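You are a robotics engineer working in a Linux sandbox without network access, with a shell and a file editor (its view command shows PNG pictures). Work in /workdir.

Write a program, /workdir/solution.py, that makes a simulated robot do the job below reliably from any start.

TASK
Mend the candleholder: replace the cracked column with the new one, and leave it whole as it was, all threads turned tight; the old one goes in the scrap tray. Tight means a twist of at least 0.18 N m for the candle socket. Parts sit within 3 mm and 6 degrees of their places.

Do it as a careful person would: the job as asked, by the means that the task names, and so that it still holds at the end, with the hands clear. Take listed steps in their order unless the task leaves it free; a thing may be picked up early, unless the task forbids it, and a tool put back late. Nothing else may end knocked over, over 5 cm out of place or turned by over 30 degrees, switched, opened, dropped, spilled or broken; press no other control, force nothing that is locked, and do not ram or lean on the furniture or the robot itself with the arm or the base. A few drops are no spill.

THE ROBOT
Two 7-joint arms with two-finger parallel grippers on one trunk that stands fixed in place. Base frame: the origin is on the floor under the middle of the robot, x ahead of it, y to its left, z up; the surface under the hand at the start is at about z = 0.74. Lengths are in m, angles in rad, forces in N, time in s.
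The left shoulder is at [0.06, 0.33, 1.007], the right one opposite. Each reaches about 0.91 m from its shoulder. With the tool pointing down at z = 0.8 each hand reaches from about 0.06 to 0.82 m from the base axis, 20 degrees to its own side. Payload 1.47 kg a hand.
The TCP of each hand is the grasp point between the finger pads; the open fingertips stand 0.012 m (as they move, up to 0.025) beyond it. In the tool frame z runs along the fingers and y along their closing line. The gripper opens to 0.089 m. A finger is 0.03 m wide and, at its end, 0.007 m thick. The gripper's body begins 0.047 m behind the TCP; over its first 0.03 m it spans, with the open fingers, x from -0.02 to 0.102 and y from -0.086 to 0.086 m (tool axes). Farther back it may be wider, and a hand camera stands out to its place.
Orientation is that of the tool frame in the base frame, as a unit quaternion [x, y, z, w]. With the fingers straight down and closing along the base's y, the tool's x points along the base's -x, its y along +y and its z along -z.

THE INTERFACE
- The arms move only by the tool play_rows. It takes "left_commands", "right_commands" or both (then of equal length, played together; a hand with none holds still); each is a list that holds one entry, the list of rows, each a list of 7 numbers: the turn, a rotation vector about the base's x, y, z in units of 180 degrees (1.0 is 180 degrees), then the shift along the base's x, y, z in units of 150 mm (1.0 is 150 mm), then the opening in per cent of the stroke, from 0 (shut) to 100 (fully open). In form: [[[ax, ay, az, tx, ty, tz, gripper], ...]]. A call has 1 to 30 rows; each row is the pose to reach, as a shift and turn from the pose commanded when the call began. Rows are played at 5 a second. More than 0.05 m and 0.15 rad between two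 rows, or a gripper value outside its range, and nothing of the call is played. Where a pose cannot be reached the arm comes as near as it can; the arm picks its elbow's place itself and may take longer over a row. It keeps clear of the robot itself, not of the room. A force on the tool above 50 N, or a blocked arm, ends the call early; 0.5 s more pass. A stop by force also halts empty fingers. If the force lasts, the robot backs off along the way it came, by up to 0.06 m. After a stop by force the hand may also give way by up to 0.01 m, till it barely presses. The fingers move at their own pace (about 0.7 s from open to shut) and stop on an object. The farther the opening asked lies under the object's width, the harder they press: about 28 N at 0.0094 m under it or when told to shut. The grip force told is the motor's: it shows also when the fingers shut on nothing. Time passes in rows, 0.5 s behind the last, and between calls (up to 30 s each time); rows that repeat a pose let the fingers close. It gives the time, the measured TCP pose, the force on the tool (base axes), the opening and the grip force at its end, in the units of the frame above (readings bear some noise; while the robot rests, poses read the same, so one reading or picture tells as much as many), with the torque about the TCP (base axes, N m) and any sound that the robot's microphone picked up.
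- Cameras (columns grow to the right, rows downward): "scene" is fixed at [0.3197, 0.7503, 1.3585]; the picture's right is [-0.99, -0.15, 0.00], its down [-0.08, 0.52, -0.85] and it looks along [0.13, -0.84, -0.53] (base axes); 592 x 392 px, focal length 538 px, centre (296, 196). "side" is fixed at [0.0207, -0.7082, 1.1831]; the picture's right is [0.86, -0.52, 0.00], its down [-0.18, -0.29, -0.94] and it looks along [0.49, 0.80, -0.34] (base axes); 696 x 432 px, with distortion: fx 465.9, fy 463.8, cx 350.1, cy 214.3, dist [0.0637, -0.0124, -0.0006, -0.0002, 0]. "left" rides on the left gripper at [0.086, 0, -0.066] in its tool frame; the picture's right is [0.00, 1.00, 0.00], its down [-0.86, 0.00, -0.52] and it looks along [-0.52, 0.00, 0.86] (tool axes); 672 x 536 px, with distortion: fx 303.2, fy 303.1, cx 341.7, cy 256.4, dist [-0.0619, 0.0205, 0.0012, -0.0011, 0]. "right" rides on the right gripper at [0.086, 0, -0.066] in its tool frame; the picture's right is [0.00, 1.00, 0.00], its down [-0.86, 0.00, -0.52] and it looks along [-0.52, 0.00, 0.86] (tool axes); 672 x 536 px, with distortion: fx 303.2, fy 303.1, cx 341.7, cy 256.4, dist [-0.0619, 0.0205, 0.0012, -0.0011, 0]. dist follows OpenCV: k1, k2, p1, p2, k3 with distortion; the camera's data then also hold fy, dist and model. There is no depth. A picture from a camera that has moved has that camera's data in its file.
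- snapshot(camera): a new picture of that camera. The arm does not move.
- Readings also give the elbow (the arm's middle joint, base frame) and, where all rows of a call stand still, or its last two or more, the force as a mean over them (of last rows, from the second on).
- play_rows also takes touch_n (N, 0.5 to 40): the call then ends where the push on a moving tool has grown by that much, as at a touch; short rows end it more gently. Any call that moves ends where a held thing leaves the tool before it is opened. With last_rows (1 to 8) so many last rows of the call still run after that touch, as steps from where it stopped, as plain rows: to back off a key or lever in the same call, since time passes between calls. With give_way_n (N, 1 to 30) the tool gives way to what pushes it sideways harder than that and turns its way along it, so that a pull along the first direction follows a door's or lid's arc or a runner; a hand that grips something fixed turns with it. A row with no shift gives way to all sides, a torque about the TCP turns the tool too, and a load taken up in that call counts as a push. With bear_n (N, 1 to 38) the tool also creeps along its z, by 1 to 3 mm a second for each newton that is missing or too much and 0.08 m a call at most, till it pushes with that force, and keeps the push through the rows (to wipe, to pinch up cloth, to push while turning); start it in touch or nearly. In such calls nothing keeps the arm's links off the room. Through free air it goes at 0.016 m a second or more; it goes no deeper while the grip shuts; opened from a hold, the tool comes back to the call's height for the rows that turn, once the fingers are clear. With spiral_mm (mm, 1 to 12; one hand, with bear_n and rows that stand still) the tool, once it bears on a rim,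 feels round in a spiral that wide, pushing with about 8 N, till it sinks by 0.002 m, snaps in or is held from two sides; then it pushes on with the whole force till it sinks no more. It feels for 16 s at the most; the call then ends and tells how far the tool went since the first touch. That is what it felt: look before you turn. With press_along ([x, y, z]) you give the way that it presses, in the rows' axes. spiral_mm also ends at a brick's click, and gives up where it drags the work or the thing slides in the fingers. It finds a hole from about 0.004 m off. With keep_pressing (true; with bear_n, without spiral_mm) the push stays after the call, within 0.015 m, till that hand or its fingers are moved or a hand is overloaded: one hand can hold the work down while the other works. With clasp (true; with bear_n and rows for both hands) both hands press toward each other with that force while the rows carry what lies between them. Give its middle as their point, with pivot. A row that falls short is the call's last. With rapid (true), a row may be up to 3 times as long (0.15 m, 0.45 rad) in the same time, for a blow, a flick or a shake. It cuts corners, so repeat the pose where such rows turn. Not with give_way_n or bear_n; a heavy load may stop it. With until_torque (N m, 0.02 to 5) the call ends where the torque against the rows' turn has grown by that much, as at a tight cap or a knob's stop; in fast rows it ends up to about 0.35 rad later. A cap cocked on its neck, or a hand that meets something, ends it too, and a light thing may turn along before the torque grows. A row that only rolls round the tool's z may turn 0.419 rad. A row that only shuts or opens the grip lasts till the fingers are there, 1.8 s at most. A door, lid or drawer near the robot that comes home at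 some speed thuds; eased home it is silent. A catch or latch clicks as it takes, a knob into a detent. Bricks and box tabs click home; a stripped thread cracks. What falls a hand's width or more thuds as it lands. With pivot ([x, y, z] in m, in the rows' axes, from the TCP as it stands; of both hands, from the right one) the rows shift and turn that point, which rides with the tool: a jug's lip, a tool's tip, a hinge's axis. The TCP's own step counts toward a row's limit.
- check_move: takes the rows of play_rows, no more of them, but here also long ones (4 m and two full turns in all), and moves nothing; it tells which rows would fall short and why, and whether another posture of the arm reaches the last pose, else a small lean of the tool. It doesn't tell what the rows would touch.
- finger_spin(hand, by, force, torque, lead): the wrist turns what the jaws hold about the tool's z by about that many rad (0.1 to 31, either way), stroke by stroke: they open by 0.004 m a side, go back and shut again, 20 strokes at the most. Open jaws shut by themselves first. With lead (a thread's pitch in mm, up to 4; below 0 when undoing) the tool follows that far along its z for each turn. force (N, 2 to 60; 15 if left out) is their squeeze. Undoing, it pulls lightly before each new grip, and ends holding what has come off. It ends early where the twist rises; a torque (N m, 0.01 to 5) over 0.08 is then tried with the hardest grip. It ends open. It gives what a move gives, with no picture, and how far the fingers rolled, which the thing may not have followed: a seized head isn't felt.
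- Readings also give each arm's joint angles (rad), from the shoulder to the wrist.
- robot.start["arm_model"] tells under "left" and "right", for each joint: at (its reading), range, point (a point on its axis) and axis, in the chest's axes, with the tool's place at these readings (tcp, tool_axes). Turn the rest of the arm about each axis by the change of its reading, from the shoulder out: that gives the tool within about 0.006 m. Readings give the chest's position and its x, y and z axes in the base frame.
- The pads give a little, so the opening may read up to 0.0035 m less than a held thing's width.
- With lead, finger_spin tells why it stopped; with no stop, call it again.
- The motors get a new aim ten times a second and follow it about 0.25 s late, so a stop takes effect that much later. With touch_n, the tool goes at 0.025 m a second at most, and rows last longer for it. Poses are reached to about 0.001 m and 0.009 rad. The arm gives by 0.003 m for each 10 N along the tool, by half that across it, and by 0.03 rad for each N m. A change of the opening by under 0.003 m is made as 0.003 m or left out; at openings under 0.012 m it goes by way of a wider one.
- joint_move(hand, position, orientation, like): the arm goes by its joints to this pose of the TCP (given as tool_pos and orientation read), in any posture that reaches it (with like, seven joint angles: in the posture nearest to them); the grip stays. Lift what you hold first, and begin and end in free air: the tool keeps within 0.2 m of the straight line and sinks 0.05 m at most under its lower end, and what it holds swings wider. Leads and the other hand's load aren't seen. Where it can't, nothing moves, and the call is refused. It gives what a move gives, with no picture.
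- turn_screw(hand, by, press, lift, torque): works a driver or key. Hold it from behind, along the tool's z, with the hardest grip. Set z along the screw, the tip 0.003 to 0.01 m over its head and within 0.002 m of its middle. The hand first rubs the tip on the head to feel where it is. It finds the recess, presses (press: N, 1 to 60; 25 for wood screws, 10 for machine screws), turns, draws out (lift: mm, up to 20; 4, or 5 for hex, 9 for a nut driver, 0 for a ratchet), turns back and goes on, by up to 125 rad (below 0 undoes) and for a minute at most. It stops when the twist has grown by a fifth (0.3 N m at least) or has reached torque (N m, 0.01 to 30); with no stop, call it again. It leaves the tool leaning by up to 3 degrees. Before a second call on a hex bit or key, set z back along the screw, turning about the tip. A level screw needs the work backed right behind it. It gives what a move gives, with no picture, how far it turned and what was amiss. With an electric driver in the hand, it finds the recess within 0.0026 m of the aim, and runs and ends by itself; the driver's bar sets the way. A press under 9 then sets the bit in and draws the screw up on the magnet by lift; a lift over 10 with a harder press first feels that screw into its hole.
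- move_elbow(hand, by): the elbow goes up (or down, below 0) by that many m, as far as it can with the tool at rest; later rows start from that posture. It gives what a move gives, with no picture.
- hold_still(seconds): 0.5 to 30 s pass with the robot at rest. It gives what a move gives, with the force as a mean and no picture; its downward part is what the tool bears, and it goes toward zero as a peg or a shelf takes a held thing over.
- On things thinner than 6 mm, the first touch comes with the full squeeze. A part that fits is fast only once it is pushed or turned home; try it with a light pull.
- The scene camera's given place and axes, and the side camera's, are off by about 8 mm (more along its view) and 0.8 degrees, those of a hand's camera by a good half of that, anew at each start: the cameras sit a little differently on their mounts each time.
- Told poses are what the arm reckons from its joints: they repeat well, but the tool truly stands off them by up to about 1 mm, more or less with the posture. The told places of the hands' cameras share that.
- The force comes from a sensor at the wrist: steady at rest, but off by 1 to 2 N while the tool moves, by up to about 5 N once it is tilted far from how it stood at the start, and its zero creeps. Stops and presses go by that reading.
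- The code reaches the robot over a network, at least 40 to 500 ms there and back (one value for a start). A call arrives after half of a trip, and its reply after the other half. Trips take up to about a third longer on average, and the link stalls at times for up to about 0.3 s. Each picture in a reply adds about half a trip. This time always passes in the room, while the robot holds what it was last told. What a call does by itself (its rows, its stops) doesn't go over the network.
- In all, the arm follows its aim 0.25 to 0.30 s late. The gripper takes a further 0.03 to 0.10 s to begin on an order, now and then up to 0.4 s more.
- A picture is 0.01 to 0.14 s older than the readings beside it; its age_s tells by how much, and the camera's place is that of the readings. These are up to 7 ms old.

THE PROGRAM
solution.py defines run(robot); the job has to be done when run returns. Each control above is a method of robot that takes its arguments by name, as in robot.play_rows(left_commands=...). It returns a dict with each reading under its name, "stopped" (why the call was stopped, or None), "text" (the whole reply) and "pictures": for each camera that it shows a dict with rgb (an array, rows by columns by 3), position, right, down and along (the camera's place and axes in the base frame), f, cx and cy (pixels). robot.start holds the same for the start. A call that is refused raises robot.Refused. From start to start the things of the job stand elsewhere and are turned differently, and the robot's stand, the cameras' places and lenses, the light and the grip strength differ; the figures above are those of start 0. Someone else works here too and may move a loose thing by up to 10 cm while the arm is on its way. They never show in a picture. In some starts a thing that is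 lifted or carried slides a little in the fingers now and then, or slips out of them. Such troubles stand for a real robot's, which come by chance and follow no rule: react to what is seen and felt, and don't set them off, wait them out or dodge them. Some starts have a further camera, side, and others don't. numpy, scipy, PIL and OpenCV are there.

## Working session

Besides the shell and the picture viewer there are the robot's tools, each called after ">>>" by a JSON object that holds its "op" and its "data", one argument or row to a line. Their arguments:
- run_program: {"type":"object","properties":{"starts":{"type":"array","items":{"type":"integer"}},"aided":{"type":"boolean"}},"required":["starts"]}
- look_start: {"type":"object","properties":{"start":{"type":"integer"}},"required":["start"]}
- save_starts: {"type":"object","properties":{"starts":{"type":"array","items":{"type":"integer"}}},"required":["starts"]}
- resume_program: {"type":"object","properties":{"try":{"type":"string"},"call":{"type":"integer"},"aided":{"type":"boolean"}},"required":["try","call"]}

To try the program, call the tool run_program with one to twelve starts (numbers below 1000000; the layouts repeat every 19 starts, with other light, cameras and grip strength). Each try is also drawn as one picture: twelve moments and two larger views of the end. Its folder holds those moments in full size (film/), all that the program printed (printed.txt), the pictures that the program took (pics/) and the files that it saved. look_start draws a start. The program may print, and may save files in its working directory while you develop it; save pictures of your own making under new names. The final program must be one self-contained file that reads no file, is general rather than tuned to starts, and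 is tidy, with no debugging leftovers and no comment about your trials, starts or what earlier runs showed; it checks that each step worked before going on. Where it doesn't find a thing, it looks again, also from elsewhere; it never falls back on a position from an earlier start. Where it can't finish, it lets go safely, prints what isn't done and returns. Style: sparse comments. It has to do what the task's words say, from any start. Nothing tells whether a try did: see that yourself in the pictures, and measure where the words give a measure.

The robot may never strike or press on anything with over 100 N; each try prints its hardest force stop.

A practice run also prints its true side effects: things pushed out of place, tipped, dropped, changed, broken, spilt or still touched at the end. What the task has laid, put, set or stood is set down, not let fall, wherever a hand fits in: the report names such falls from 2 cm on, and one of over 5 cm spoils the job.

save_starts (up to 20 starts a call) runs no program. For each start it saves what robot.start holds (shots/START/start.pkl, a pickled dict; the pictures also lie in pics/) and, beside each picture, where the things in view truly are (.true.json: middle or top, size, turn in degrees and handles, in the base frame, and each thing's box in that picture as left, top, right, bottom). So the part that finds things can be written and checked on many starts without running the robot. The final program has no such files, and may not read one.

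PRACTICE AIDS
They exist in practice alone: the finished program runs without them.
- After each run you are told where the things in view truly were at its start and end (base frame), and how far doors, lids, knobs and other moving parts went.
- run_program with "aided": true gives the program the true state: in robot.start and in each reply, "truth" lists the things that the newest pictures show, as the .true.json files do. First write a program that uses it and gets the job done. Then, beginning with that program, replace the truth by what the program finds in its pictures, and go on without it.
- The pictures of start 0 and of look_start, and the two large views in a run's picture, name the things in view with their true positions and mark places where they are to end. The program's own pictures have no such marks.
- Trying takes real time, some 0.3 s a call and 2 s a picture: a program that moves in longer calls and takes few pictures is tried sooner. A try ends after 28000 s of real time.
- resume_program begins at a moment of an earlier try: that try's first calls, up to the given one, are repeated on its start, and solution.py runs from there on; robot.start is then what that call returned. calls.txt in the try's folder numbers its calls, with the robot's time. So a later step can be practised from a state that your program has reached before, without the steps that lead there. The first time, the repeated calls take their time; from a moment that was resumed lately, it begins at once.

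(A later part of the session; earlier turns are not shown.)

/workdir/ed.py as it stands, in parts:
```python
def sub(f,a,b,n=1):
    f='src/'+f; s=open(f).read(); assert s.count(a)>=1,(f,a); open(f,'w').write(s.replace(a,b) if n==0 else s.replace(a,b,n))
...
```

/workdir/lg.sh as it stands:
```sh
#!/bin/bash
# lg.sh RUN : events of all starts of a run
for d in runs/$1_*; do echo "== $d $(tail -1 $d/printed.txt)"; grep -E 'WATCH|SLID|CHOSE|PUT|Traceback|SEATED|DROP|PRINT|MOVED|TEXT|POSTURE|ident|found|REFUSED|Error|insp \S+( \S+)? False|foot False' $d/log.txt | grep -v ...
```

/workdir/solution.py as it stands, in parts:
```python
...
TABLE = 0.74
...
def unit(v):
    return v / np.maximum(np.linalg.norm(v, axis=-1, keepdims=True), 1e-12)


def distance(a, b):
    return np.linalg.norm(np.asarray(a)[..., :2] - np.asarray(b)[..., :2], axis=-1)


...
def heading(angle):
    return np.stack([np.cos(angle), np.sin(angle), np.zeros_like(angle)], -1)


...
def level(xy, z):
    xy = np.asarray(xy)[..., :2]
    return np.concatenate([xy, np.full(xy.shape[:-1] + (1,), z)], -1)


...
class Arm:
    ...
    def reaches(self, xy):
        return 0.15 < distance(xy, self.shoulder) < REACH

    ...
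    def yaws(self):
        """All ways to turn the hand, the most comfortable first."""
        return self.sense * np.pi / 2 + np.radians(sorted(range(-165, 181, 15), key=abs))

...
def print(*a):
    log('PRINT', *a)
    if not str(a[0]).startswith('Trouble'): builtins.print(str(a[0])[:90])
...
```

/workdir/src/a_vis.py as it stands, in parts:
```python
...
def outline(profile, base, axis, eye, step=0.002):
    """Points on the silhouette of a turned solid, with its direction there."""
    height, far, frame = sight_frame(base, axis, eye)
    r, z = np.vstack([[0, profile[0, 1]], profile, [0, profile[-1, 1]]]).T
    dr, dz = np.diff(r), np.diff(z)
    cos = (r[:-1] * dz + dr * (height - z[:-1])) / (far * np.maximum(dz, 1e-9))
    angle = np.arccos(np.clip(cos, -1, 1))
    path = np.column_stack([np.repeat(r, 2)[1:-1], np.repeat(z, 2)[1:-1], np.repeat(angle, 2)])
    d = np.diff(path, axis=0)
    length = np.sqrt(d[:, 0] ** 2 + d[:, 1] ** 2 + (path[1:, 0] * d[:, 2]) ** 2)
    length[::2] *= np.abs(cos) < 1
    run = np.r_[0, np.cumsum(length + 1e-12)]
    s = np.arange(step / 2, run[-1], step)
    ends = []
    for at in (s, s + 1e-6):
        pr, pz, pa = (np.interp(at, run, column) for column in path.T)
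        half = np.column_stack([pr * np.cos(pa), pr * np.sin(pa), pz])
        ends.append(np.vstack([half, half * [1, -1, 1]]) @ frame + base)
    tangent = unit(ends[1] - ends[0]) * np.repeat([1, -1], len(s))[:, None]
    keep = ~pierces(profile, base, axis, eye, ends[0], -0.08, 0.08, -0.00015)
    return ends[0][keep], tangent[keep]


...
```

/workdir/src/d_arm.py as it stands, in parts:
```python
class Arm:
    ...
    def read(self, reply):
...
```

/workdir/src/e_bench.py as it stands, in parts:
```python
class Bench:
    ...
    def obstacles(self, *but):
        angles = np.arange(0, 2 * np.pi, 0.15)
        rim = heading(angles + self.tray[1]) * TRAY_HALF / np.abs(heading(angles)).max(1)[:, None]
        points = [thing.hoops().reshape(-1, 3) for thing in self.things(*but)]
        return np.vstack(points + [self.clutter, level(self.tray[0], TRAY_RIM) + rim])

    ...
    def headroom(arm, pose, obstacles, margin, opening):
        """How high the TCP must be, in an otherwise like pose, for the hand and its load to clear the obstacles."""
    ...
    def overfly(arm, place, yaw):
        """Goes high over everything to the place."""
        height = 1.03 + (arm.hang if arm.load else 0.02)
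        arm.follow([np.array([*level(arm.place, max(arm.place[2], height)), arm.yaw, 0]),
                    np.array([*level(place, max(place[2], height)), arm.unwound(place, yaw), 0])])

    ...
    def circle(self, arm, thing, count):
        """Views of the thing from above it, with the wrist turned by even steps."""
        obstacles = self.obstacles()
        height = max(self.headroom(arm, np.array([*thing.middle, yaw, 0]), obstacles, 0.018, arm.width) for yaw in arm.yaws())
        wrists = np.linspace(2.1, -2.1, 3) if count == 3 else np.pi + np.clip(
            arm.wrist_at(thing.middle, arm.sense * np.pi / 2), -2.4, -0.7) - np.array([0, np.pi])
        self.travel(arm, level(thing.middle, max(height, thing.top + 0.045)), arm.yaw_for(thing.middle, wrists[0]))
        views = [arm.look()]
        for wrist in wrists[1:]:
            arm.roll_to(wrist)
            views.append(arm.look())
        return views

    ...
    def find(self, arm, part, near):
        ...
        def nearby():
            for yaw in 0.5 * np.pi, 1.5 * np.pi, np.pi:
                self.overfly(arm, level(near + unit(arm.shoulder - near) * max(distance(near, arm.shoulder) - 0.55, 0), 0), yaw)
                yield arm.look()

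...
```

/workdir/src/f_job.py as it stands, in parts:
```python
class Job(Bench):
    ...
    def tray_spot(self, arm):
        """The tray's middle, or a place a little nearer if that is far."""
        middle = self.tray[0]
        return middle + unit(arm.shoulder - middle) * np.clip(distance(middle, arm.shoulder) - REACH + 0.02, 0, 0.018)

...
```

```bash
cd /workdir && cat src/f_job.py; cat src/z_debug.py; cat build.sh
```

```text
class Job(Bench):
    """The steps of the repair."""

    def __init__(self, robot):
        super().__init__(robot)
        self.arm = self.left
        self.scrapping = ('put the cracked column in the tray', self.old, self.discard)
        self.steps = [(f'take off the {part.name}', part, self.park) for part in self.stack[:0:-1]] + [self.scrapping]
        self.steps += [(f'fit the {part.name}', part, self.assemble) for part in [self.new] + self.stack[1:]]

    def mend(self):
        self.survey()
        self.work()
        for view in itertools.islice(self.look_outs(self.left), 2):
            self.tray = search_tray(view) or self.tray
            self.watch(view)
        if not self.in_tray(self.loose[self.old].middle):
            self.steps.append(self.scrapping)
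            self.work()

    def work(self):
        while self.steps:
            self.handle(*self.steps[0][1:])
            self.steps.pop(0)

    def handle(self, part, deliver):
        """Takes the part from wherever it is and delivers it, going on from what is found after each mishap."""
        for _ in range(24):
            try:
                if self.arm.load:
                    self.park(part)
                elif part not in self.stack and part not in self.loose:
                    self.find(self.arm, part, self.arm.place[:2])
                elif self.fetch(part, deliver):
                    return deliver(part)
            except Mishap as mishap:
                print(f'Trouble with the {part.name}: {mishap}.')
        raise Stuck(f'too many mishaps with the {part.name}')

    def fetch(self, part, deliver):
        """Takes the part in hand, and tells whether it can be delivered so or has to be set down first."""
        self.checked.clear()
        needed = self.right if deliver == self.discard and not self.left.reaches(self.tray_spot(self.left)) else self.left
        if part in self.stack:
            self.use(self.left)
            self.take_off(part)
        else:
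            arms = [arm for arm in (needed, self.left, self.right) if arm.reaches(self.loose[part].middle)]
            if not arms:
                raise Stuck(f'the {part.name} is out of reach')
            self.use(arms[0], part)
            neighbour = self.in_the_way(part)
            if neighbour:
                self.handle(neighbour, self.park)
                return False
            self.pick(part)
        ready = self.arm.load.landing_pitch() == 0 if deliver == self.discard else self.arm.load.tilt > 3
        return deliver == self.park or self.arm is needed and ready

    def use(self, arm, part=None):
        """Changes to this arm; its camera is measured on the part before its first use."""
        if arm is not self.arm:
            self.rest(self.arm)
            self.arm = arm
        elif arm.bent:
            self.rest(arm)
            with contextlib.suppress(arm.robot.Refused):
                arm.unbend()
        if not arm.camera.sets:
            views = list(itertools.islice(self.look_outs(arm), 2))
            thing, score = search(views[:1], part, self.loose[part].middle, 0.15, [self.loose[part].axis])
            self.loose[part] = thing if score > 0.6 else self.loose[part]
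            thing = arm.camera.calibrate(views + self.circle(arm, self.loose[part], 3), self.loose[part], [])
            if not thing:
                del self.loose[part]
                raise Mishap('it is not where it was')
            self.loose[part] = thing

    def grasp(self, part, thing):
        arm = self.arm
        arm.jaws(0)
        if not 0.6 * part.radius < arm.width / 2 < (part.radius + 0.003 if thing.upright else STROKE):
            arm.release()
            raise Mishap('the fingers did not close on it')
        load = arm.in_hand(thing)
        axis = unit(load.axis * ([1, 0, 1] if abs(load.axis[1]) < 0.7 else [0, 1, 0]))
        arm.load, arm.first_width = load.at(load.middle * [1, 0, 1] - axis * load.height / 2, axis), arm.width

    def inspect(self):
        """Measures how the load sits in the fingers, and tells whether that is as it was taken."""
        arm = self.arm
        view, axes = arm.look(self.things()), arm.turn.as_matrix().T
        freedom = np.vstack([np.hstack([0.001 * axes, 0 * axes]), np.r_[0, 0, 0, 0.02 * axes[1]]])
        found = fit([view], arm.held, freedom, (3, 2, 2))
        slid = np.linalg.norm(found.base - arm.held.base) > 0.003 or abs(arm.width - arm.first_width) > 0.003
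        if slid or view.agreement(found, 0.25) < 0.25:
            return False
        arm.load = arm.in_hand(found)
        return True

    def take_off(self, part):
        arm = self.left
        arm.jaws(part.gap)
        seen, yaws = self.sight_holder(), None
        if not seen or seen.tilt > 0.1:
            arm.jaws(part.gap + 0.025)
        if seen and seen.tilt > 0.1:
            # fingers that close along its lean set it straight
            yaws = bearing(seen.axis) + np.array([np.pi / 2, -np.pi / 2])
        place = level(self.foot.base, part.seat + part.hold)
        self.travel(arm, level(place, arm.place[2]), self.choose_yaw(arm, place, self.foot, among=yaws))
        if not self.reach_down(place) or not self.check_foot(arm.look()):
            arm.shift(UP * 0.07)
            raise Mishap('the candleholder is not where it was')
        arm.settle(level(self.foot.base, place[2]))
        rise = 0 if part is not self.socket else self.unscrew() if self.screwed else THREAD
        self.stack.remove(part)
        self.grasp(part, part.at(level(self.foot.base, part.seat + rise)))
        self.draw_off(part)

    def reach_down(self, place):
        """Goes gently to the place, and tells whether nothing was in the way."""
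        return not self.arm.go(place, 0.005, touch_n=5) or self.arm.place[2] < place[2] + 0.003

    def draw_off(self, part):
        """Lifts the load straight up, clear of the holder; if it won't come, puts it back."""
        arm, top = self.left, self.holder().top
        for _ in range(3):
            if not arm.shift(UP * (top + 0.022 + arm.hang - arm.place[2]), 0.005, touch_n=6):
                return
            if arm.held.bottom < top:
                break
        arm.shift(UP * (part.seat - 0.01 - arm.held.bottom), 0.004, touch_n=7)
        arm.release()
        self.screwed |= part is self.socket
        raise Mishap('it did not come off cleanly')

    def regrip(self, wrist, rise):
        """A new grip on the socket, which stands so much over its seat; gives the force on the open hand."""
        arm = self.left
        arm.jaws(0.042)
        arm.roll_to(wrist)
        if not self.check_foot(arm.look()):
            arm.shift(UP * 0.06)
            raise Mishap('the candleholder is not where it was')
        arm.settle(level(self.foot.base, self.socket.seat + self.socket.hold + np.clip(rise, 0.001, THREAD)))
        unloaded = arm.force
        arm.jaws(0)
        return unloaded

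    def unscrew(self):
        """Turns the socket until it lifts without the holder's weight; gives its height over the seat."""
        arm, turned = self.left, 0.0
        for stroke in range(12):
            unloaded = self.regrip(-SWEEP / 2, turned * LEAD)
            if stroke == 0:
                # a firm push keeps the foot from turning while the thread is still tight
                arm.roll(0.8, 0.1, bear_n=12)
            jammed = arm.roll(SWEEP / 2 - arm.wrist, 0.35, bear_n=4, give_way_n=2, until_torque=0.15)
            turned += arm.wrist + SWEEP / 2
            if jammed or turned * LEAD > THREAD:
                place = arm.place
                stopped = arm.go(place + UP * 0.005, pace=0.001, touch_n=10)
                if not stopped and unloaded - arm.force < 2.5:
                    self.screwed = False
                    return THREAD + arm.place[2] - place[2]
                arm.go(place, pace=0.002)
        raise Stuck('the candle socket does not come off')

    def screw_on(self):
        arm, self.screwed = self.left, True
        turned = min(0.9, arm.wrist + 2.6)
        arm.roll(-turned, bear_n=4)
        for _ in range(10):
            self.regrip(SWEEP / 2, THREAD - turned * LEAD)
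            slack = arm.torque
            if (turned + SWEEP) * LEAD < 0.95 * THREAD:
                stopped = arm.roll(-SWEEP, 0.25, bear_n=5, give_way_n=2, until_torque=0.15)
            else:
                stopped = arm.roll(-3.6, 0.12, bear_n=10, give_way_n=3, until_torque=0.15)
            turned += SWEEP / 2 - arm.wrist
            if stopped and turned * LEAD < 0.7 * THREAD and arm.torque - slack > 0.1:
                break
            if stopped and self.tighten(slack):
                return
        arm.release()
        raise Mishap('its thread does not run home')

    def tighten(self, slack):
        """Turns on in small steps until the twist is well over what is asked, or grows no more."""
        arm, twists = self.left, [0.0]
        while len(twists) < 16 and arm.wrist > -2.8 and twists[-1] < 0.3:
            arm.roll(-0.07, 0.04, bear_n=8, keep_pressing=True)
            twists.append(arm.torque - max(slack, 0))
            if max(twists[:-2], default=0) > max(TIGHT, *twists[-2:]):
                break
        print(f'The candle socket took a twist of {max(twists):.2f} N m.')
        return max(twists) > TIGHT

    def grip(self, part, *but):
        """How to take a loose part, if possible so as to stand it up: pose, opening, lack of room and which end."""
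        thing, best = self.loose[part], (None, None, np.inf, False)
        if abs(thing.axis[2]) > 0.5:
            ways = [(yaw, part.gap) for yaw in self.arm.yaws()]
            turning = ways if thing.axis[2] < 0 else []
        else:
            turns = np.radians([180, 0, 165, -165, 15, -15, 90, -90, 150, -150, 30, -30])
            widths = thing.height * np.abs(np.sin(turns)) + 2 * thing.radius * np.abs(np.cos(turns))
            ways = [(bearing(thing.axis) + turn, min(width + 0.025, STROKE))
                    for turn, width in zip(turns, widths) if width < STROKE - 0.012]
            turning = ways[:1]
        groups = [(LEAN, False, turning)] * (part is not self.old)
        groups += [(pitch, end, ways) for pitch in (0, LEAN, -LEAN, -1.5 * LEAN) for end in (False, True)]
        for pitch, end, group in groups:
            if best[2] > 0:
                options = [([np.array([*thing.grip_place(yaw, pitch, end), yaw, pitch])], gap) for yaw, gap in group]
                best = min(best, (*self.choose(self.arm, options, part, *but), end), key=lambda choice: choice[2])
        return best

    def in_the_way(self, part):
        """A standing part that has to go before the hand can get at this one, or None."""
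        if self.grip(part)[2] == 0:
            return None
        standing = [other for other, thing in self.loose.items() if thing.upright and other not in (part, self.old)]
        return next((other for other in standing if self.grip(part, other)[2] == 0), None)

    def sight_part(self, part):
        """Hovers over the part, turned and opened so as to take it, and measures its place; gives pitch and end."""
        arm, thing, before = self.arm, self.loose[part], self.things()
        pose, opening, _, end = self.grip(part)
        arm.jaws(opening)
        self.travel(arm, level(pose, thing.top + 0.045), pose[3])
        view = arm.look()
        self.watch(view, part)
        view.screen(self.things(part))
        found = search_again(view, thing) if view.covers(thing) else thing
        if not found:
            del self.loose[part]
            raise Mishap('it is not where it was')
        self.loose[part] = found
        if any(distance(a.middle, b.middle) > 0.012 for a, b in zip(before, self.things())):
            raise Mishap('things have been moved')
        return pose[4], end

    def pick(self, part):
        """Takes the part from the table."""
        arm = self.arm
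        pitch, end = self.sight_part(part)
        self.tip(arm, pitch)
        thing = self.loose[part]
        arm.go(level(thing.grip_place(arm.yaw, pitch, end), arm.place[2]))
        there = self.reach_down(thing.grip_place(arm.yaw, pitch, end))
        if there and not pitch:
            view = arm.look(self.things(part))
            thing = fit([view], thing)
            there = view.agreement(thing, 1) > 0.27
        if not there:
            self.failed.append(arm.pose)
            arm.shift(UP * 0.07)
            raise Mishap('the fingers did not get round it')
        del self.loose[part]
        arm.settle(thing.grip_place(arm.yaw, pitch, end))
        self.grasp(part, thing)
        arm.shift(UP * 0.03, 0.01)
        self.tip(arm, 0.0)

    def carry(self, xy, yaw=None):
        """Brings the load a little over the floor, with the hand so turned that it can go on down."""
        arm, floor = self.arm, self.floor(xy)
        if yaw is None:
            yaw = self.choose_yaw(arm, level(xy, floor + arm.drop))
        self.travel(arm, level(xy, (TABLE if floor == TABLE else TRAY_RIM) + 0.024 + arm.hang), yaw)

    def set_down(self, xy, pitch=0.0):
        """Sets the load on the floor by touch and lets go; gives it as it should rest there."""
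        arm, floor = self.arm, self.floor(xy)
        self.tip(arm, pitch)
        if not pitch and distance(xy, arm.held.middle) > 0.006:
            arm.go(arm.place + level(xy - arm.held.middle[:2], 0))
        if not arm.shift(UP * (floor - 0.005 - arm.place[2]), 0.004, touch_n=3):
            raise Mishap('it did not touch down')
        early = arm.held.bottom - floor
        if early > (0.02 if pitch else 0.01) and self.inspect():
            # either something lies here or the load hangs lower than it looks; the next spot tells
            self.room[distance(GRID, xy) < 0.1] = 0
            arm.load = arm.in_hand(arm.held.moved(-UP * early))
            arm.shift(UP * 0.03)
            raise Mishap('it touched down early')
        held = arm.held
        arm.release()
        if pitch:
            arm.go(level(arm.place, max(arm.place[2], held.top + 0.06)))
            self.tip(arm, 0.0)
        return held.resting(held.middle, max(held.attitudes(), key=lambda axis: axis @ held.axis), floor)

    def leave(self, part, thing):
        """Checks that the part rests where it was put."""
        view = self.arm.look(self.things())
        found, score = search([view], part, thing.middle, 0.04, [thing.axis], thing.bottom)
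        if score > 0.7 and thing.upright and right_way_round([view], found).upright:
            self.loose[part] = found
        elif not self.identify(self.arm, part, found if score > 0.7 else thing):
            raise Mishap('it does not rest where it was put')

    def turning_spot(self, arms, pitch):
        """Where, and how turned, the hand can land a fallen part, leaning across the line from its shoulder."""
        arm, load = self.arm, self.arm.load
        spots = self.free_spots(arms, 0.15)
        options = []
        for xy in spots[np.abs(distance(spots, arm.shoulder) - 0.49) < 0.07][:160]:
            for yaw in arm.yaw_for(xy, np.array([SIDEWAYS, -SIDEWAYS])):
                now, next_grip = (yaw + np.arctan2(load.axis[1], load.axis[0]), pitch), (yaw, LEAN)
                stands = facing(*now).apply(load.axis)[2] > 0.9
                leans = [now] if stands else [now, next_grip]
                options.append(([np.array([*xy, TABLE + 0.02, *lean]) for lean in leans], arm.width + 0.02))
        pose = self.choose(arm, options)[0]
        return pose[:2], pose[3]

    def park(self, part):
        """Sets the load down in the open: upright if the grip allows, else lying so that the next grip will."""
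        arm, load = self.arm, self.arm.load
        arms = [self.left, self.right] if arm is self.right or part is self.old else [self.left]
        pitch = load.landing_pitch()
        if load.tilt > 3:
            spot, yaw = self.free_spots(arms, 0.115)[0], None
        else:
            spot, yaw = self.turning_spot(arms, pitch)
        self.carry(spot, yaw)
        self.leave(part, self.set_down(spot, pitch))

    def tray_spot(self, arm):
        """The tray's middle, or a place a little nearer if that is far."""
        middle = self.tray[0]
        return middle + unit(arm.shoulder - middle) * np.clip(distance(middle, arm.shoulder) - REACH + 0.02, 0, 0.018)

    def discard(self, part):
        arm = self.arm
        for _ in range(4):
            spot = self.tray_spot(arm)
            if not arm.reaches(spot):
                raise Mishap('the tray is out of reach')
            self.carry(spot)
            self.find_tray(arm, arm.look())
            if distance(self.tray_spot(arm), arm.place) < 0.015:
                self.leave(part, self.set_down(self.tray_spot(arm)))
                if self.in_tray(self.loose[part].middle):
                    return
                break
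        raise Mishap('it is not in the tray')

    def assemble(self, part):
        """Lowers the load onto the holder and feels that it is home."""
        arm = self.left
        home, top = part.seat + (THREAD if part is self.socket else 0), self.holder().top
        if not self.inspect():
            raise Mishap('it has slid in the fingers')
        for _ in range(4):
            yaw = self.choose_yaw(arm, level(self.foot.base, home + arm.drop), self.foot)
            self.travel(arm, level(self.foot.base, top + 0.022 + arm.hang), yaw)
            view = arm.look()
            if self.check_foot(view):
                break
            self.find_holder([view])
        else:
            raise Mishap('the candleholder is not where it was')
        start = arm.place + level(self.foot.base, top + 0.004) - arm.held.base
        arm.settle(level(start, arm.place[2]))
        if not arm.go(start, 0.005, touch_n=5):
            arm.settle(start)
        if not self.push_home(home):
            self.draw_off(part)
            raise Mishap('it does not go home')
        arm.load = None
        self.stack.append(part)
        if part is self.socket:
            self.screw_on()
        arm.release()
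        seen = self.seated([arm.look()])
        if not seen or seen.tilt > 0.1:
            seen = self.sight_holder()
        if not seen or seen.tilt > 0.1:
            raise Mishap('it does not sit straight')

    def push_home(self, home):
        """Lowers the load till it bears, feeling for the hole if it stops on a rim; tells whether it is home."""
        arm = self.left
        for feel in None, {'give_way_n': 2}, {'spiral_mm': 4}:
            if feel:
                arm.play(np.zeros((10, 6)), bear_n=8, **feel)
                if abs(arm.held.base[2] - home) < 0.002:
                    return True
            bears = arm.shift(UP * (home - 0.006 - arm.held.base[2]), 0.004, touch_n=7)
            if not bears or arm.held.base[2] < home + arm.load.slack:
                return bears
        return False

    def finish(self):
        """Sets down whatever is still held and takes the hand clear."""
        arm = self.arm
        if arm.load:
            try:
                self.park(arm.load)
            except (Mishap, Stuck):
                if arm.load:
                    arm.shift(UP * (TABLE - 0.02 - arm.held.bottom), 0.005, touch_n=3)
        if arm.grip == 0:
            arm.release()
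        self.rest(arm)


def run(robot):
    job = Job(robot)
    try:
        job.mend()
        print('The candleholder is mended.')
    except (Stuck, Mishap, robot.Refused) as reason:
        print(f'Stopped: {reason}. Not done:', '; '.join(step[0] for step in job.steps))
    try:
        job.finish()
    except (Mishap, robot.Refused) as reason:
        print(f'The hand could not be taken clear: {reason}.')


# ---- development logging only ----
import builtins, pickle, sys, traceback, time
np.set_printoptions(precision=2, suppress=True, linewidth=200)
_f = open('log.txt', 'w')
_S = dict(t=0, n=0, calls=0, T={}, last={}, job=None, ref=None)
_N = {'cracked column': 'cracked column', 'new column': 'new column', 'gallery': 'brass gallery', 'candle socket': 'candle socket', 'candle': 'beeswax stub', 'chimney': 'glass chimney'}
def log(*a): builtins.print('%d %.1f' % (_S['calls'], _S['t']), *a, file=_f, flush=True)
def print(*a):
    log('PRINT', *a)
    if not str(a[0]).startswith('Trouble'): builtins.print(str(a[0])[:90])
def _where():
    return [f.name for f in traceback.extract_stack() if f.name not in ('call', '_where', '<lambda>', 'play', 'follow', 'look', 'run', '_run', 'mend', 'work', 'handle', 'wrapped') and 'solution' in f.filename]
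class _Robot:
    def __init__(s, r):
        s.r = r; s.start = r.start; s.Refused = r.Refused; _S['last'] = dict(r.start)
        _S['T'] = {t['name']: t for t in r.start.get('truth', []) if 'centre' in t}
    def __getattr__(s, name):
        def call(**k):
            _S['calls'] += 1
            try: r = getattr(s.r, name)(**k)
            except s.r.Refused as e:
                log('REFUSED', name, e, _where()); raise
            _S['last'].update(r); _S['t'] = r.get('t', _S['t']); job = _S['job']; L = _S['last']
            side = 'right' if 'right_commands' in k or k.get('camera') == 'right' else 'left'
            arm = getattr(job, side) if job else None
            p = np.array(L[side + '_tool_pos']); R = Rot.from_quat(L[side + '_orientation'])
            held = _N[arm.load.name] if arm and arm.load else None
            for t in r.get('truth', []):
                n = t['name']
                if 'centre' not in t: continue
                c = np.array(t['centre'])
                if n == held:
                    rel = R.inv().apply(c - p); ref = _S['ref']
                    if ref is None or ref[2] != n or np.linalg.norm(rel - ref[0]) > 0.0022 or abs(t['tilt'] - ref[1]) > 2:
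                        log('  HELD' if ref is None or ref[2] != n else '  SLID', n, np.round(rel * 1e3, 1), 'tilt', t['tilt'], 'w', L[side + '_gripper_width'], 'z', p[2], _where()); _S['ref'] = (rel, t['tilt'], n)
                elif n in _S['T'] and np.linalg.norm(c - _S['T'][n]['centre']) > 0.0035:
                    log('  MOVED', n, _S['T'][n]['centre'], '->', t['centre'], t['yaw'], 'tilt', t['tilt'], 'hand', p.tolist(), _where())
                _S['T'][n] = t
            if not held: _S['ref'] = None
            if name == 'snapshot':
                d = dict(r['pictures'][k['camera']]); d['truth'] = r.get('truth'); d['read'] = {a: b for a, b in L.items() if a.startswith(('left_', 'right_'))}
                d['mount'] = arm.camera.mount.tolist(); d['load'] = arm.load and (arm.load.name, arm.load.base.tolist(), arm.load.axis.tolist())
                d['rgb'] = cv2.imencode('.png', np.asarray(d['rgb']))[1].tobytes()
                pickle.dump(d, open('snap_%03d_%s_%s.pkl' % (_S['n'], side, '-'.join(_where()[-2:])), 'wb')); _S['n'] += 1
            elif name == 'play_rows':
                ex = [l for l in r['text'].split('\n') if not l.startswith(('left_', 'right_', 'chest', 't:', 'taken')) and 'joints allow' not in l and 'as much as' not in l and 'torque grew' not in l]
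                opts = {a: b for a, b in k.items() if 'commands' not in a}
                if ex: log('  TEXT', ex, _where())
                if opts: log('   .', opts, bool(r['stopped']), p.tolist(), 'F', L[side + '_ft_force'], 'Tz', L[side + '_ft_torque'][2], 'w', L[side + '_gripper_width'], 'j7', L[side + '_joint angles'][6], 'footyaw', _S['T'].get('marble foot', {}).get('yaw'), _where())
                if (L[side + '_elbow'][2] < 1.05 or abs(L[side + '_joint angles'][6]) > 2.95) and 'travel' in _where(): log('  POSTURE', L[side + '_elbow'], L[side + '_joint angles'], _where())
            return r
        return call
def _trace(cls, name, after):
    f = getattr(cls, name)
    def wrapped(self, *a, **k):
        r = f(self, *a, **k); after(self, r, *a); return r
    setattr(cls, name, wrapped)
def _err(thing, name):
    t = _S['T'].get(name)
    return np.round((thing.middle - t['centre'])[:3] * 1e3, 1) if t else None
_trace(Job, '__init__', lambda s, r, *a: _S.update(job=s))
_trace(Camera, 'calibrate', lambda s, r, *a: log('  cal', s.mount[:3] * 1e3, np.degrees(s.mount[3:]), r and _err(r, 'marble foot')))
_trace(Bench, 'check_foot', lambda s, r, *a: log('  foot', r, s.foot.base[:2] * 1e3, _err(s.foot, 'marble foot')))
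_trace(Job, 'inspect', lambda s, r: log('  insp', s.arm.load.name, r, s.arm.load.base * 1e3, 'lean %.1f' % np.degrees(s.arm.load.axis[0]), 'err', _err(s.arm.held, _N[s.arm.load.name]), _S['n'] - 1))
_trace(Bench, 'identify', lambda s, r, arm, part, t: log('  ident', part.name, r, r and (s.loose[part].middle, s.loose[part].axis, _err(s.loose[part], _N[part.name])), 'true tilt', _S['T'].get(_N[part.name], {}).get('tilt'), _S['n'] - 1))
_trace(Bench, 'find', lambda s, r, arm, part, n: log('  found', part.name, 'on seat' if part in s.stack else 'loose'))
_trace(Bench, 'seated', lambda s, r, v: (not r or r.tilt > 0) and log('  SEATED', s.stack[-1].name, r and (r.middle, np.degrees(r.tilt)), len(v), _S['n'] - 1))
_trace(Job, 'handle', lambda s, r, part, d: log('DONE', d.__name__, part.name))
_run = run
def run(robot):
    t0 = time.process_time()
    try: (experiment if 'experiment' in globals() else _run)(_Robot(robot))
    except Exception:
        log(traceback.format_exc()); builtins.print(traceback.format_exc()[-900:])
    builtins.print('t', _S['t'], 'calls', _S['calls'], 'pics', _S['n'], 'cpu', round(time.process_time() - t0))
_trace(Arm, 'unbend', lambda s, r: log('  POSTURE unbent', _S['last']['left_joint angles']))
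_watch = Bench.watch
def watch(s, view, *but):
    before = dict(s.loose); _watch(s, view, *but)
    for p, t in s.loose.items():
        if t is not before[p] and distance(t.middle, before[p].middle) > 0.006: log('  WATCH', p.name, before[p].middle, '->', t.middle, 'err', _err(t, _N[p.name]), _S['n'] - 1)
Bench.watch = watch
_trace(Job, 'carry', lambda s, r, *a: log('  carried', s.arm.load.name, 'unchecked', [p.name for p in s.loose if p not in s.checked], 'bottom %.3f' % s.arm.held.bottom))
#!/bin/bash
# build.sh [final | experiment.py]
cd /workdir
cat src/a_head.py src/b_things.py src/c_view.py src/d_arm.py src/e_bench.py src/f_job.py > solution.py
[ "$1" = final ] || cat src/z_debug.py $1 >> solution.py
python -c "import ast;ast.parse(open('solution.py').read())"; wc -l solution.py
```

```bash
cd /workdir && grep -h WATCH runs/032_*/log.txt | cut -c1-200; echo; grep -h carried runs/032_*/log.txt | sed 's/.*carried//; s/bottom.*//' | sort | uniq -c | sort -rn | head -30; cat lg2.sh; cat x5.py
```

```text
     13  candle unchecked [] 
     12  chimney unchecked [] 
     11  gallery unchecked [] 
     10  cracked column unchecked [] 
      9  candle socket unchecked [] 
      2  cracked column unchecked ['gallery'] 
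      2  candle socket unchecked ['candle'] 
      1  gallery unchecked ['chimney', 'candle socket'] 
      1  cracked column unchecked ['chimney', 'gallery'] 
      1  chimney unchecked ['cracked column'] 
      1  candle unchecked ['new column', 'chimney'] 
      1  candle socket unchecked ['chimney'] 
#!/bin/bash
./lg.sh $1 ${2:-150} | grep -v -E "unbent|SEATED candle socket None 1|took a twist|since the first touch" | sed -e 's/array//g' -e 's/np.float64//g' -e 's/ pics.*//' | awk '/MOVED marble/{f=$1} !(/MOVED (new|brass|candle|cracked|beeswax|glass)/ && $1==f)'
_rng = None; _done = set()
_assemble = Job.assemble
def assemble(self, part):
    global _rng
    if _rng is None: _rng = np.random.default_rng(int(np.asarray(self.left.robot.start['pictures']['left']['rgb'])[:9, :9].sum()))
    if part in _done: return _assemble(self, part)
    _done.add(part); arm = self.left
    while True:
        xy = self.foot.base[:2] + _rng.uniform(0.085, 0.2) * heading(_rng.uniform(0, 6.28))[:2]
        if 0.3 < distance(xy, arm.shoulder) < 0.6 and lookup(self.room, (xy - GRID[0, 0])[::-1] / CELL) > 0.07 and distance(xy, self.tray[0]) > 0.11 and all(distance(xy, t.middle) > 0.07 for t in self.loose.values()): break
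    yaw = arm.yaw_for(xy, _rng.choice([-1, 1]) * _rng.uniform(1.0, 1.9))
    self.travel(arm, level(xy, TABLE + 0.03 + arm.hang), yaw); self.tip(arm, -_rng.uniform(0.8, 1.1))
    arm.load = None; arm.jaws(arm.width + 0.015); arm.play(np.zeros((8, 6)))
    t = _S['T'][_N[part.name]]
    log('DROP', part.name, np.round(arm.place, 3).tolist(), '->', t['centre'], 'tilt', t['tilt'], 'off foot %.3f' % distance(t['centre'], self.foot.base))
    raise Mishap('tumbled')
Job.assemble = assemble
_trace(Bench, 'choose', lambda s, r, arm, o, *b: r[0] is not None and (r[0][4] and not r[2] or r[2] and 'grip' not in _where()) and 'in_the_way' not in _where() and log('  CHOSE', r[0], 'j7 %.1f' % arm.wrist_at(r[0], r[0][3]), r[1:], _where()[-2:]))
_trace(Job, 'set_down', lambda s, r, xy, p=0: p and log('  PUT', r.name, 'pitch %.2f' % p, r.axis, _S['T'][_N[r.name]]['tilt'], _S['last']['left_elbow']))
```

```bash
cd /workdir && sed -n '/^2[89][0-9] \|^3[0-9][0-9] /p' runs/032_start86/log.txt | cut -c1-260 | tail -40
```

```text
282 506.2    . {'touch_n': 5} False [0.401, 0.4159, 0.8429] F [-0.2, -0.4, 0.2] Tz 0.01 w 0.0887 j7 -1.78 footyaw -122.0 ['fetch', 'pick', 'reach_down', 'go']
288 513.5   HELD glass chimney [-0.2  0.6 42.5] tilt 0 w 0.0503 z 0.8735 ['fetch', 'pick', 'shift']
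289 513.5   insp chimney True [  1.04   0.08 102.38] lean -0.6 err [ 0.5 -0.7  1.1] 60
290 517.1   SLID glass chimney [-0.3  0.2 51.2] tilt 0 w 0.0469 z 1.0642 ['assemble', 'travel']
291 517.1   foot True [559.42 350.21] [  0.4  -0.8 -46. ]
293 521.1    . {'touch_n': 5} False [0.5585, 0.3517, 1.0251] F [-0.7, -0.5, -1.1] Tz 0.01 w 0.0469 j7 -1.616 footyaw -122.0 ['assemble', 'go']
297 529.3    . {'touch_n': 7} True [0.5595, 0.3517, 0.9533] F [-0.6, -0.4, 0.4] Tz 0.01 w 0.0469 j7 -1.628 footyaw -122.0 ['assemble', 'push_home', 'shift']
298 532.0    . {'bear_n': 8, 'give_way_n': 2} False [0.5598, 0.3513, 0.9532] F [-0.7, -1.1, 7.1] Tz 0.02 w 0.0469 j7 -1.625 footyaw -122.0 ['assemble', 'push_home']
299 533.3    . {'touch_n': 7} True [0.56, 0.3514, 0.9534] F [-0.2, 0.4, 0.9] Tz 0.01 w 0.0469 j7 -1.627 footyaw -122.0 ['assemble', 'push_home', 'shift']
300 550.6   TEXT ['the left tool went since the first touch: [0.0005, 0.0001, 0.0006]'] ['assemble', 'push_home']
300 550.6    . {'bear_n': 8, 'spiral_mm': 4} False [0.5593, 0.3515, 0.954] F [-0.9, -0.9, 7.9] Tz 0.05 w 0.0462 j7 -1.614 footyaw -122.0 ['assemble', 'push_home']
301 551.9    . {'touch_n': 7} True [0.5597, 0.3515, 0.954] F [-0.7, -0.8, 0.7] Tz 0.01 w 0.0462 j7 -1.614 footyaw -122.0 ['assemble', 'push_home', 'shift']
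302 557.2    . {'touch_n': 6} False [0.5584, 0.3507, 1.0648] F [-0.5, -0.5, -0.7] Tz 0.0 w 0.0462 j7 -1.611 footyaw -122.0 ['assemble', 'draw_off', 'shift']
302 557.2 PRINT Trouble with the chimney: it does not go home.
303 560.5   carried chimney unchecked ['cracked column'] bottom 0.786
304 563.1    . {'touch_n': 3} True [0.4167, 0.2568, 0.8516] F [-0.8, 0.0, 0.8] Tz 0.01 w 0.0462 j7 -1.393 footyaw -122.0 ['park', 'set_down', 'shift']
312 573.7    . {'touch_n': 5} False [0.4167, 0.2574, 0.8433] F [-0.8, -0.2, 0.2] Tz 0.0 w 0.0887 j7 -1.377 footyaw -122.0 ['fetch', 'pick', 'reach_down', 'go']
318 580.9   HELD glass chimney [ 0.2  0.5 43.5] tilt 0 w 0.0496 z 0.8735 ['fetch', 'pick', 'shift']
319 580.9   insp chimney True [  0.67  -0.29 102.34] lean -0.6 err [-0.3  0.1  1.2] 65
321 584.6   foot True [559.25 349.95] [  0.3  -1.1 -46. ]
324 589.9    . {'touch_n': 5} False [0.559, 0.3517, 1.0245] F [-0.6, -0.1, -0.6] Tz 0.01 w 0.0496 j7 -1.616 footyaw -122.0 ['assemble', 'go']
328 598.5    . {'touch_n': 7} True [0.5598, 0.3507, 0.945] F [-1.0, -0.4, 0.0] Tz 0.03 w 0.0496 j7 -1.616 footyaw -122.0 ['assemble', 'push_home', 'shift']
331 600.9 DONE assemble chimney
335 608.7 PRINT The candleholder is mended.
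```

```bash
cd /workdir && rm -rf src_bak3 && cp -r src src_bak3 && ./build.sh final && awk 'length>120{print FILENAME":"FNR": "length": "$0}' src/a_head.py src/b_things.py src/c_view.py src/d_arm.py src/e_bench.py src/f_job.py; python -m pyflakes solution.py 2>&1 | head; python - <<'E'
import ast,re,collections
s=open('/workdir/solution.py').read()
t=ast.parse(s)
names=set()
for n in ast.walk(t):
    if isinstance(n,(ast.FunctionDef,ast.ClassDef)): names.add(n.name)
    if isinstance(n,ast.Name) and isinstance(n.ctx,ast.Store): names.add(n.id)
    if isinstance(n,ast.Attribute) and isinstance(n.ctx,ast.Store): names.add(n.attr)
    if isinstance(n,ast.arg): names.add(n.arg)
for n in sorted(names):
    c=len(re.findall(r'\b'+n+r'\b',s))
    if c<2: print(n,c)
E
grep -n '#' solution.py
```

```text
1318 solution.py
src/b_things.py:61: 124:         path = np.column_stack([np.repeat(r, 2)[1:-1], np.repeat(z, 2)[1:-1], np.repeat(np.arccos(np.clip(cos, -1, 1)), 2)])
src/c_view.py:140: 122:     around = level(cells, TABLE)[:, None] + (max(thing.radius, thing.height / 2) + 0.02) * heading(np.arange(0, 6.2, 0.4))
src/e_bench.py:147: 126:         height = max(self.headroom(arm, np.array([*thing.middle, yaw, 0]), obstacles, 0.018, arm.width) for yaw in arm.yaws())
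src/e_bench.py:259: 128:                 self.overfly(arm, level(near + unit(arm.shoulder - near) * max(distance(near, arm.shoulder) - 0.55, 0), 0), yaw)
src/f_job.py:43: 122:         needed = self.right if deliver == self.discard and not self.left.reaches(self.tray_spot(self.left)) else self.left
python3.13: No module named pyflakes
867:        # first only against the bare table, then also on its edge or before something pale
1005:            # fingers that close along its lean set it straight
1054:                # a firm push keeps the foot from turning while the thread is still tight
1181:            # either something lies here or the load hangs lower than it looks; the next spot tells
```

```bash
cd /workdir && cat ed.py && python - <<'E'
exec(open('ed.py').read())
sub('b_things.py',"""        path = np.column_stack([np.repeat(r, 2)[1:-1], np.repeat(z, 2)[1:-1], np.repeat(np.arccos(np.clip(cos, -1, 1)), 2)])
""","""        angle = np.arccos(np.clip(cos, -1, 1))
        path = np.column_stack([np.repeat(r, 2)[1:-1], np.repeat(z, 2)[1:-1], np.repeat(angle, 2)])
""")
sub('c_view.py',"""    around = level(cells, TABLE)[:, None] + (max(thing.radius, thing.height / 2) + 0.02) * heading(np.arange(0, 6.2, 0.4))
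""","""    ring = (max(thing.radius, thing.height / 2) + 0.02) * heading(np.arange(0, 6.2, 0.4))
    around = level(cells, TABLE)[:, None] + ring
""")
sub('e_bench.py',"""        obstacles = self.obstacles()
        height = max(self.headroom(arm, np.array([*thing.middle, yaw, 0]), obstacles, 0.018, arm.width) for yaw in arm.yaws())
""","""        obstacles, poses = self.obstacles(), [np.array([*thing.middle, yaw, 0]) for yaw in arm.yaws()]
        height = max(self.headroom(arm, pose, obstacles, 0.018, arm.width) for pose in poses)
""")
sub('e_bench.py',"""            for yaw in 0.5 * np.pi, 1.5 * np.pi, np.pi:
                self.overfly(arm, level(near + unit(arm.shoulder - near) * max(distance(near, arm.shoulder) - 0.55, 0), 0), yaw)
""","""            spot = near + unit(arm.shoulder - near) * max(distance(near, arm.shoulder) - 0.55, 0)
            for yaw in 0.5 * np.pi, 1.5 * np.pi, np.pi:
                self.overfly(arm, level(spot, TABLE), yaw)
""")
sub('f_job.py',"""        needed = self.right if deliver == self.discard and not self.left.reaches(self.tray_spot(self.left)) else self.left
""","""        too_far = deliver == self.discard and not self.left.reaches(self.tray_spot(self.left))
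        needed = self.right if too_far else self.left
""")
sub('f_job.py',"""    except (Stuck, Mishap, robot.Refused) as reason:
        print(f'Stopped""","""    except Exception as reason:
        print(f'Stopped""")
E
./build.sh final; awk 'length>120' solution.py; tail -18 solution.py
```

```text
def sub(f,a,b,n=1):
    f='src/'+f; s=open(f).read(); assert s.count(a)>=1,(f,a); open(f,'w').write(s.replace(a,b) if n==0 else s.replace(a,b,n))
def between(f,a,b,new):
    f='src/'+f; s=open(f).read(); i=s.index(a); j=s.index(b,i) if b else len(s); open(f,'w').write(s[:i]+new+s[j:])
1322 solution.py
                if arm.load:
                    arm.shift(UP * (TABLE - 0.02 - arm.held.bottom), 0.005, touch_n=3)
        if arm.grip == 0:
            arm.release()
        self.rest(arm)


def run(robot):
    job = Job(robot)
    try:
        job.mend()
        print('The candleholder is mended.')
    except Exception as reason:
        print(f'Stopped: {reason}. Not done:', '; '.join(step[0] for step in job.steps))
    try:
        job.finish()
    except (Mishap, robot.Refused) as reason:
        print(f'The hand could not be taken clear: {reason}.')
```

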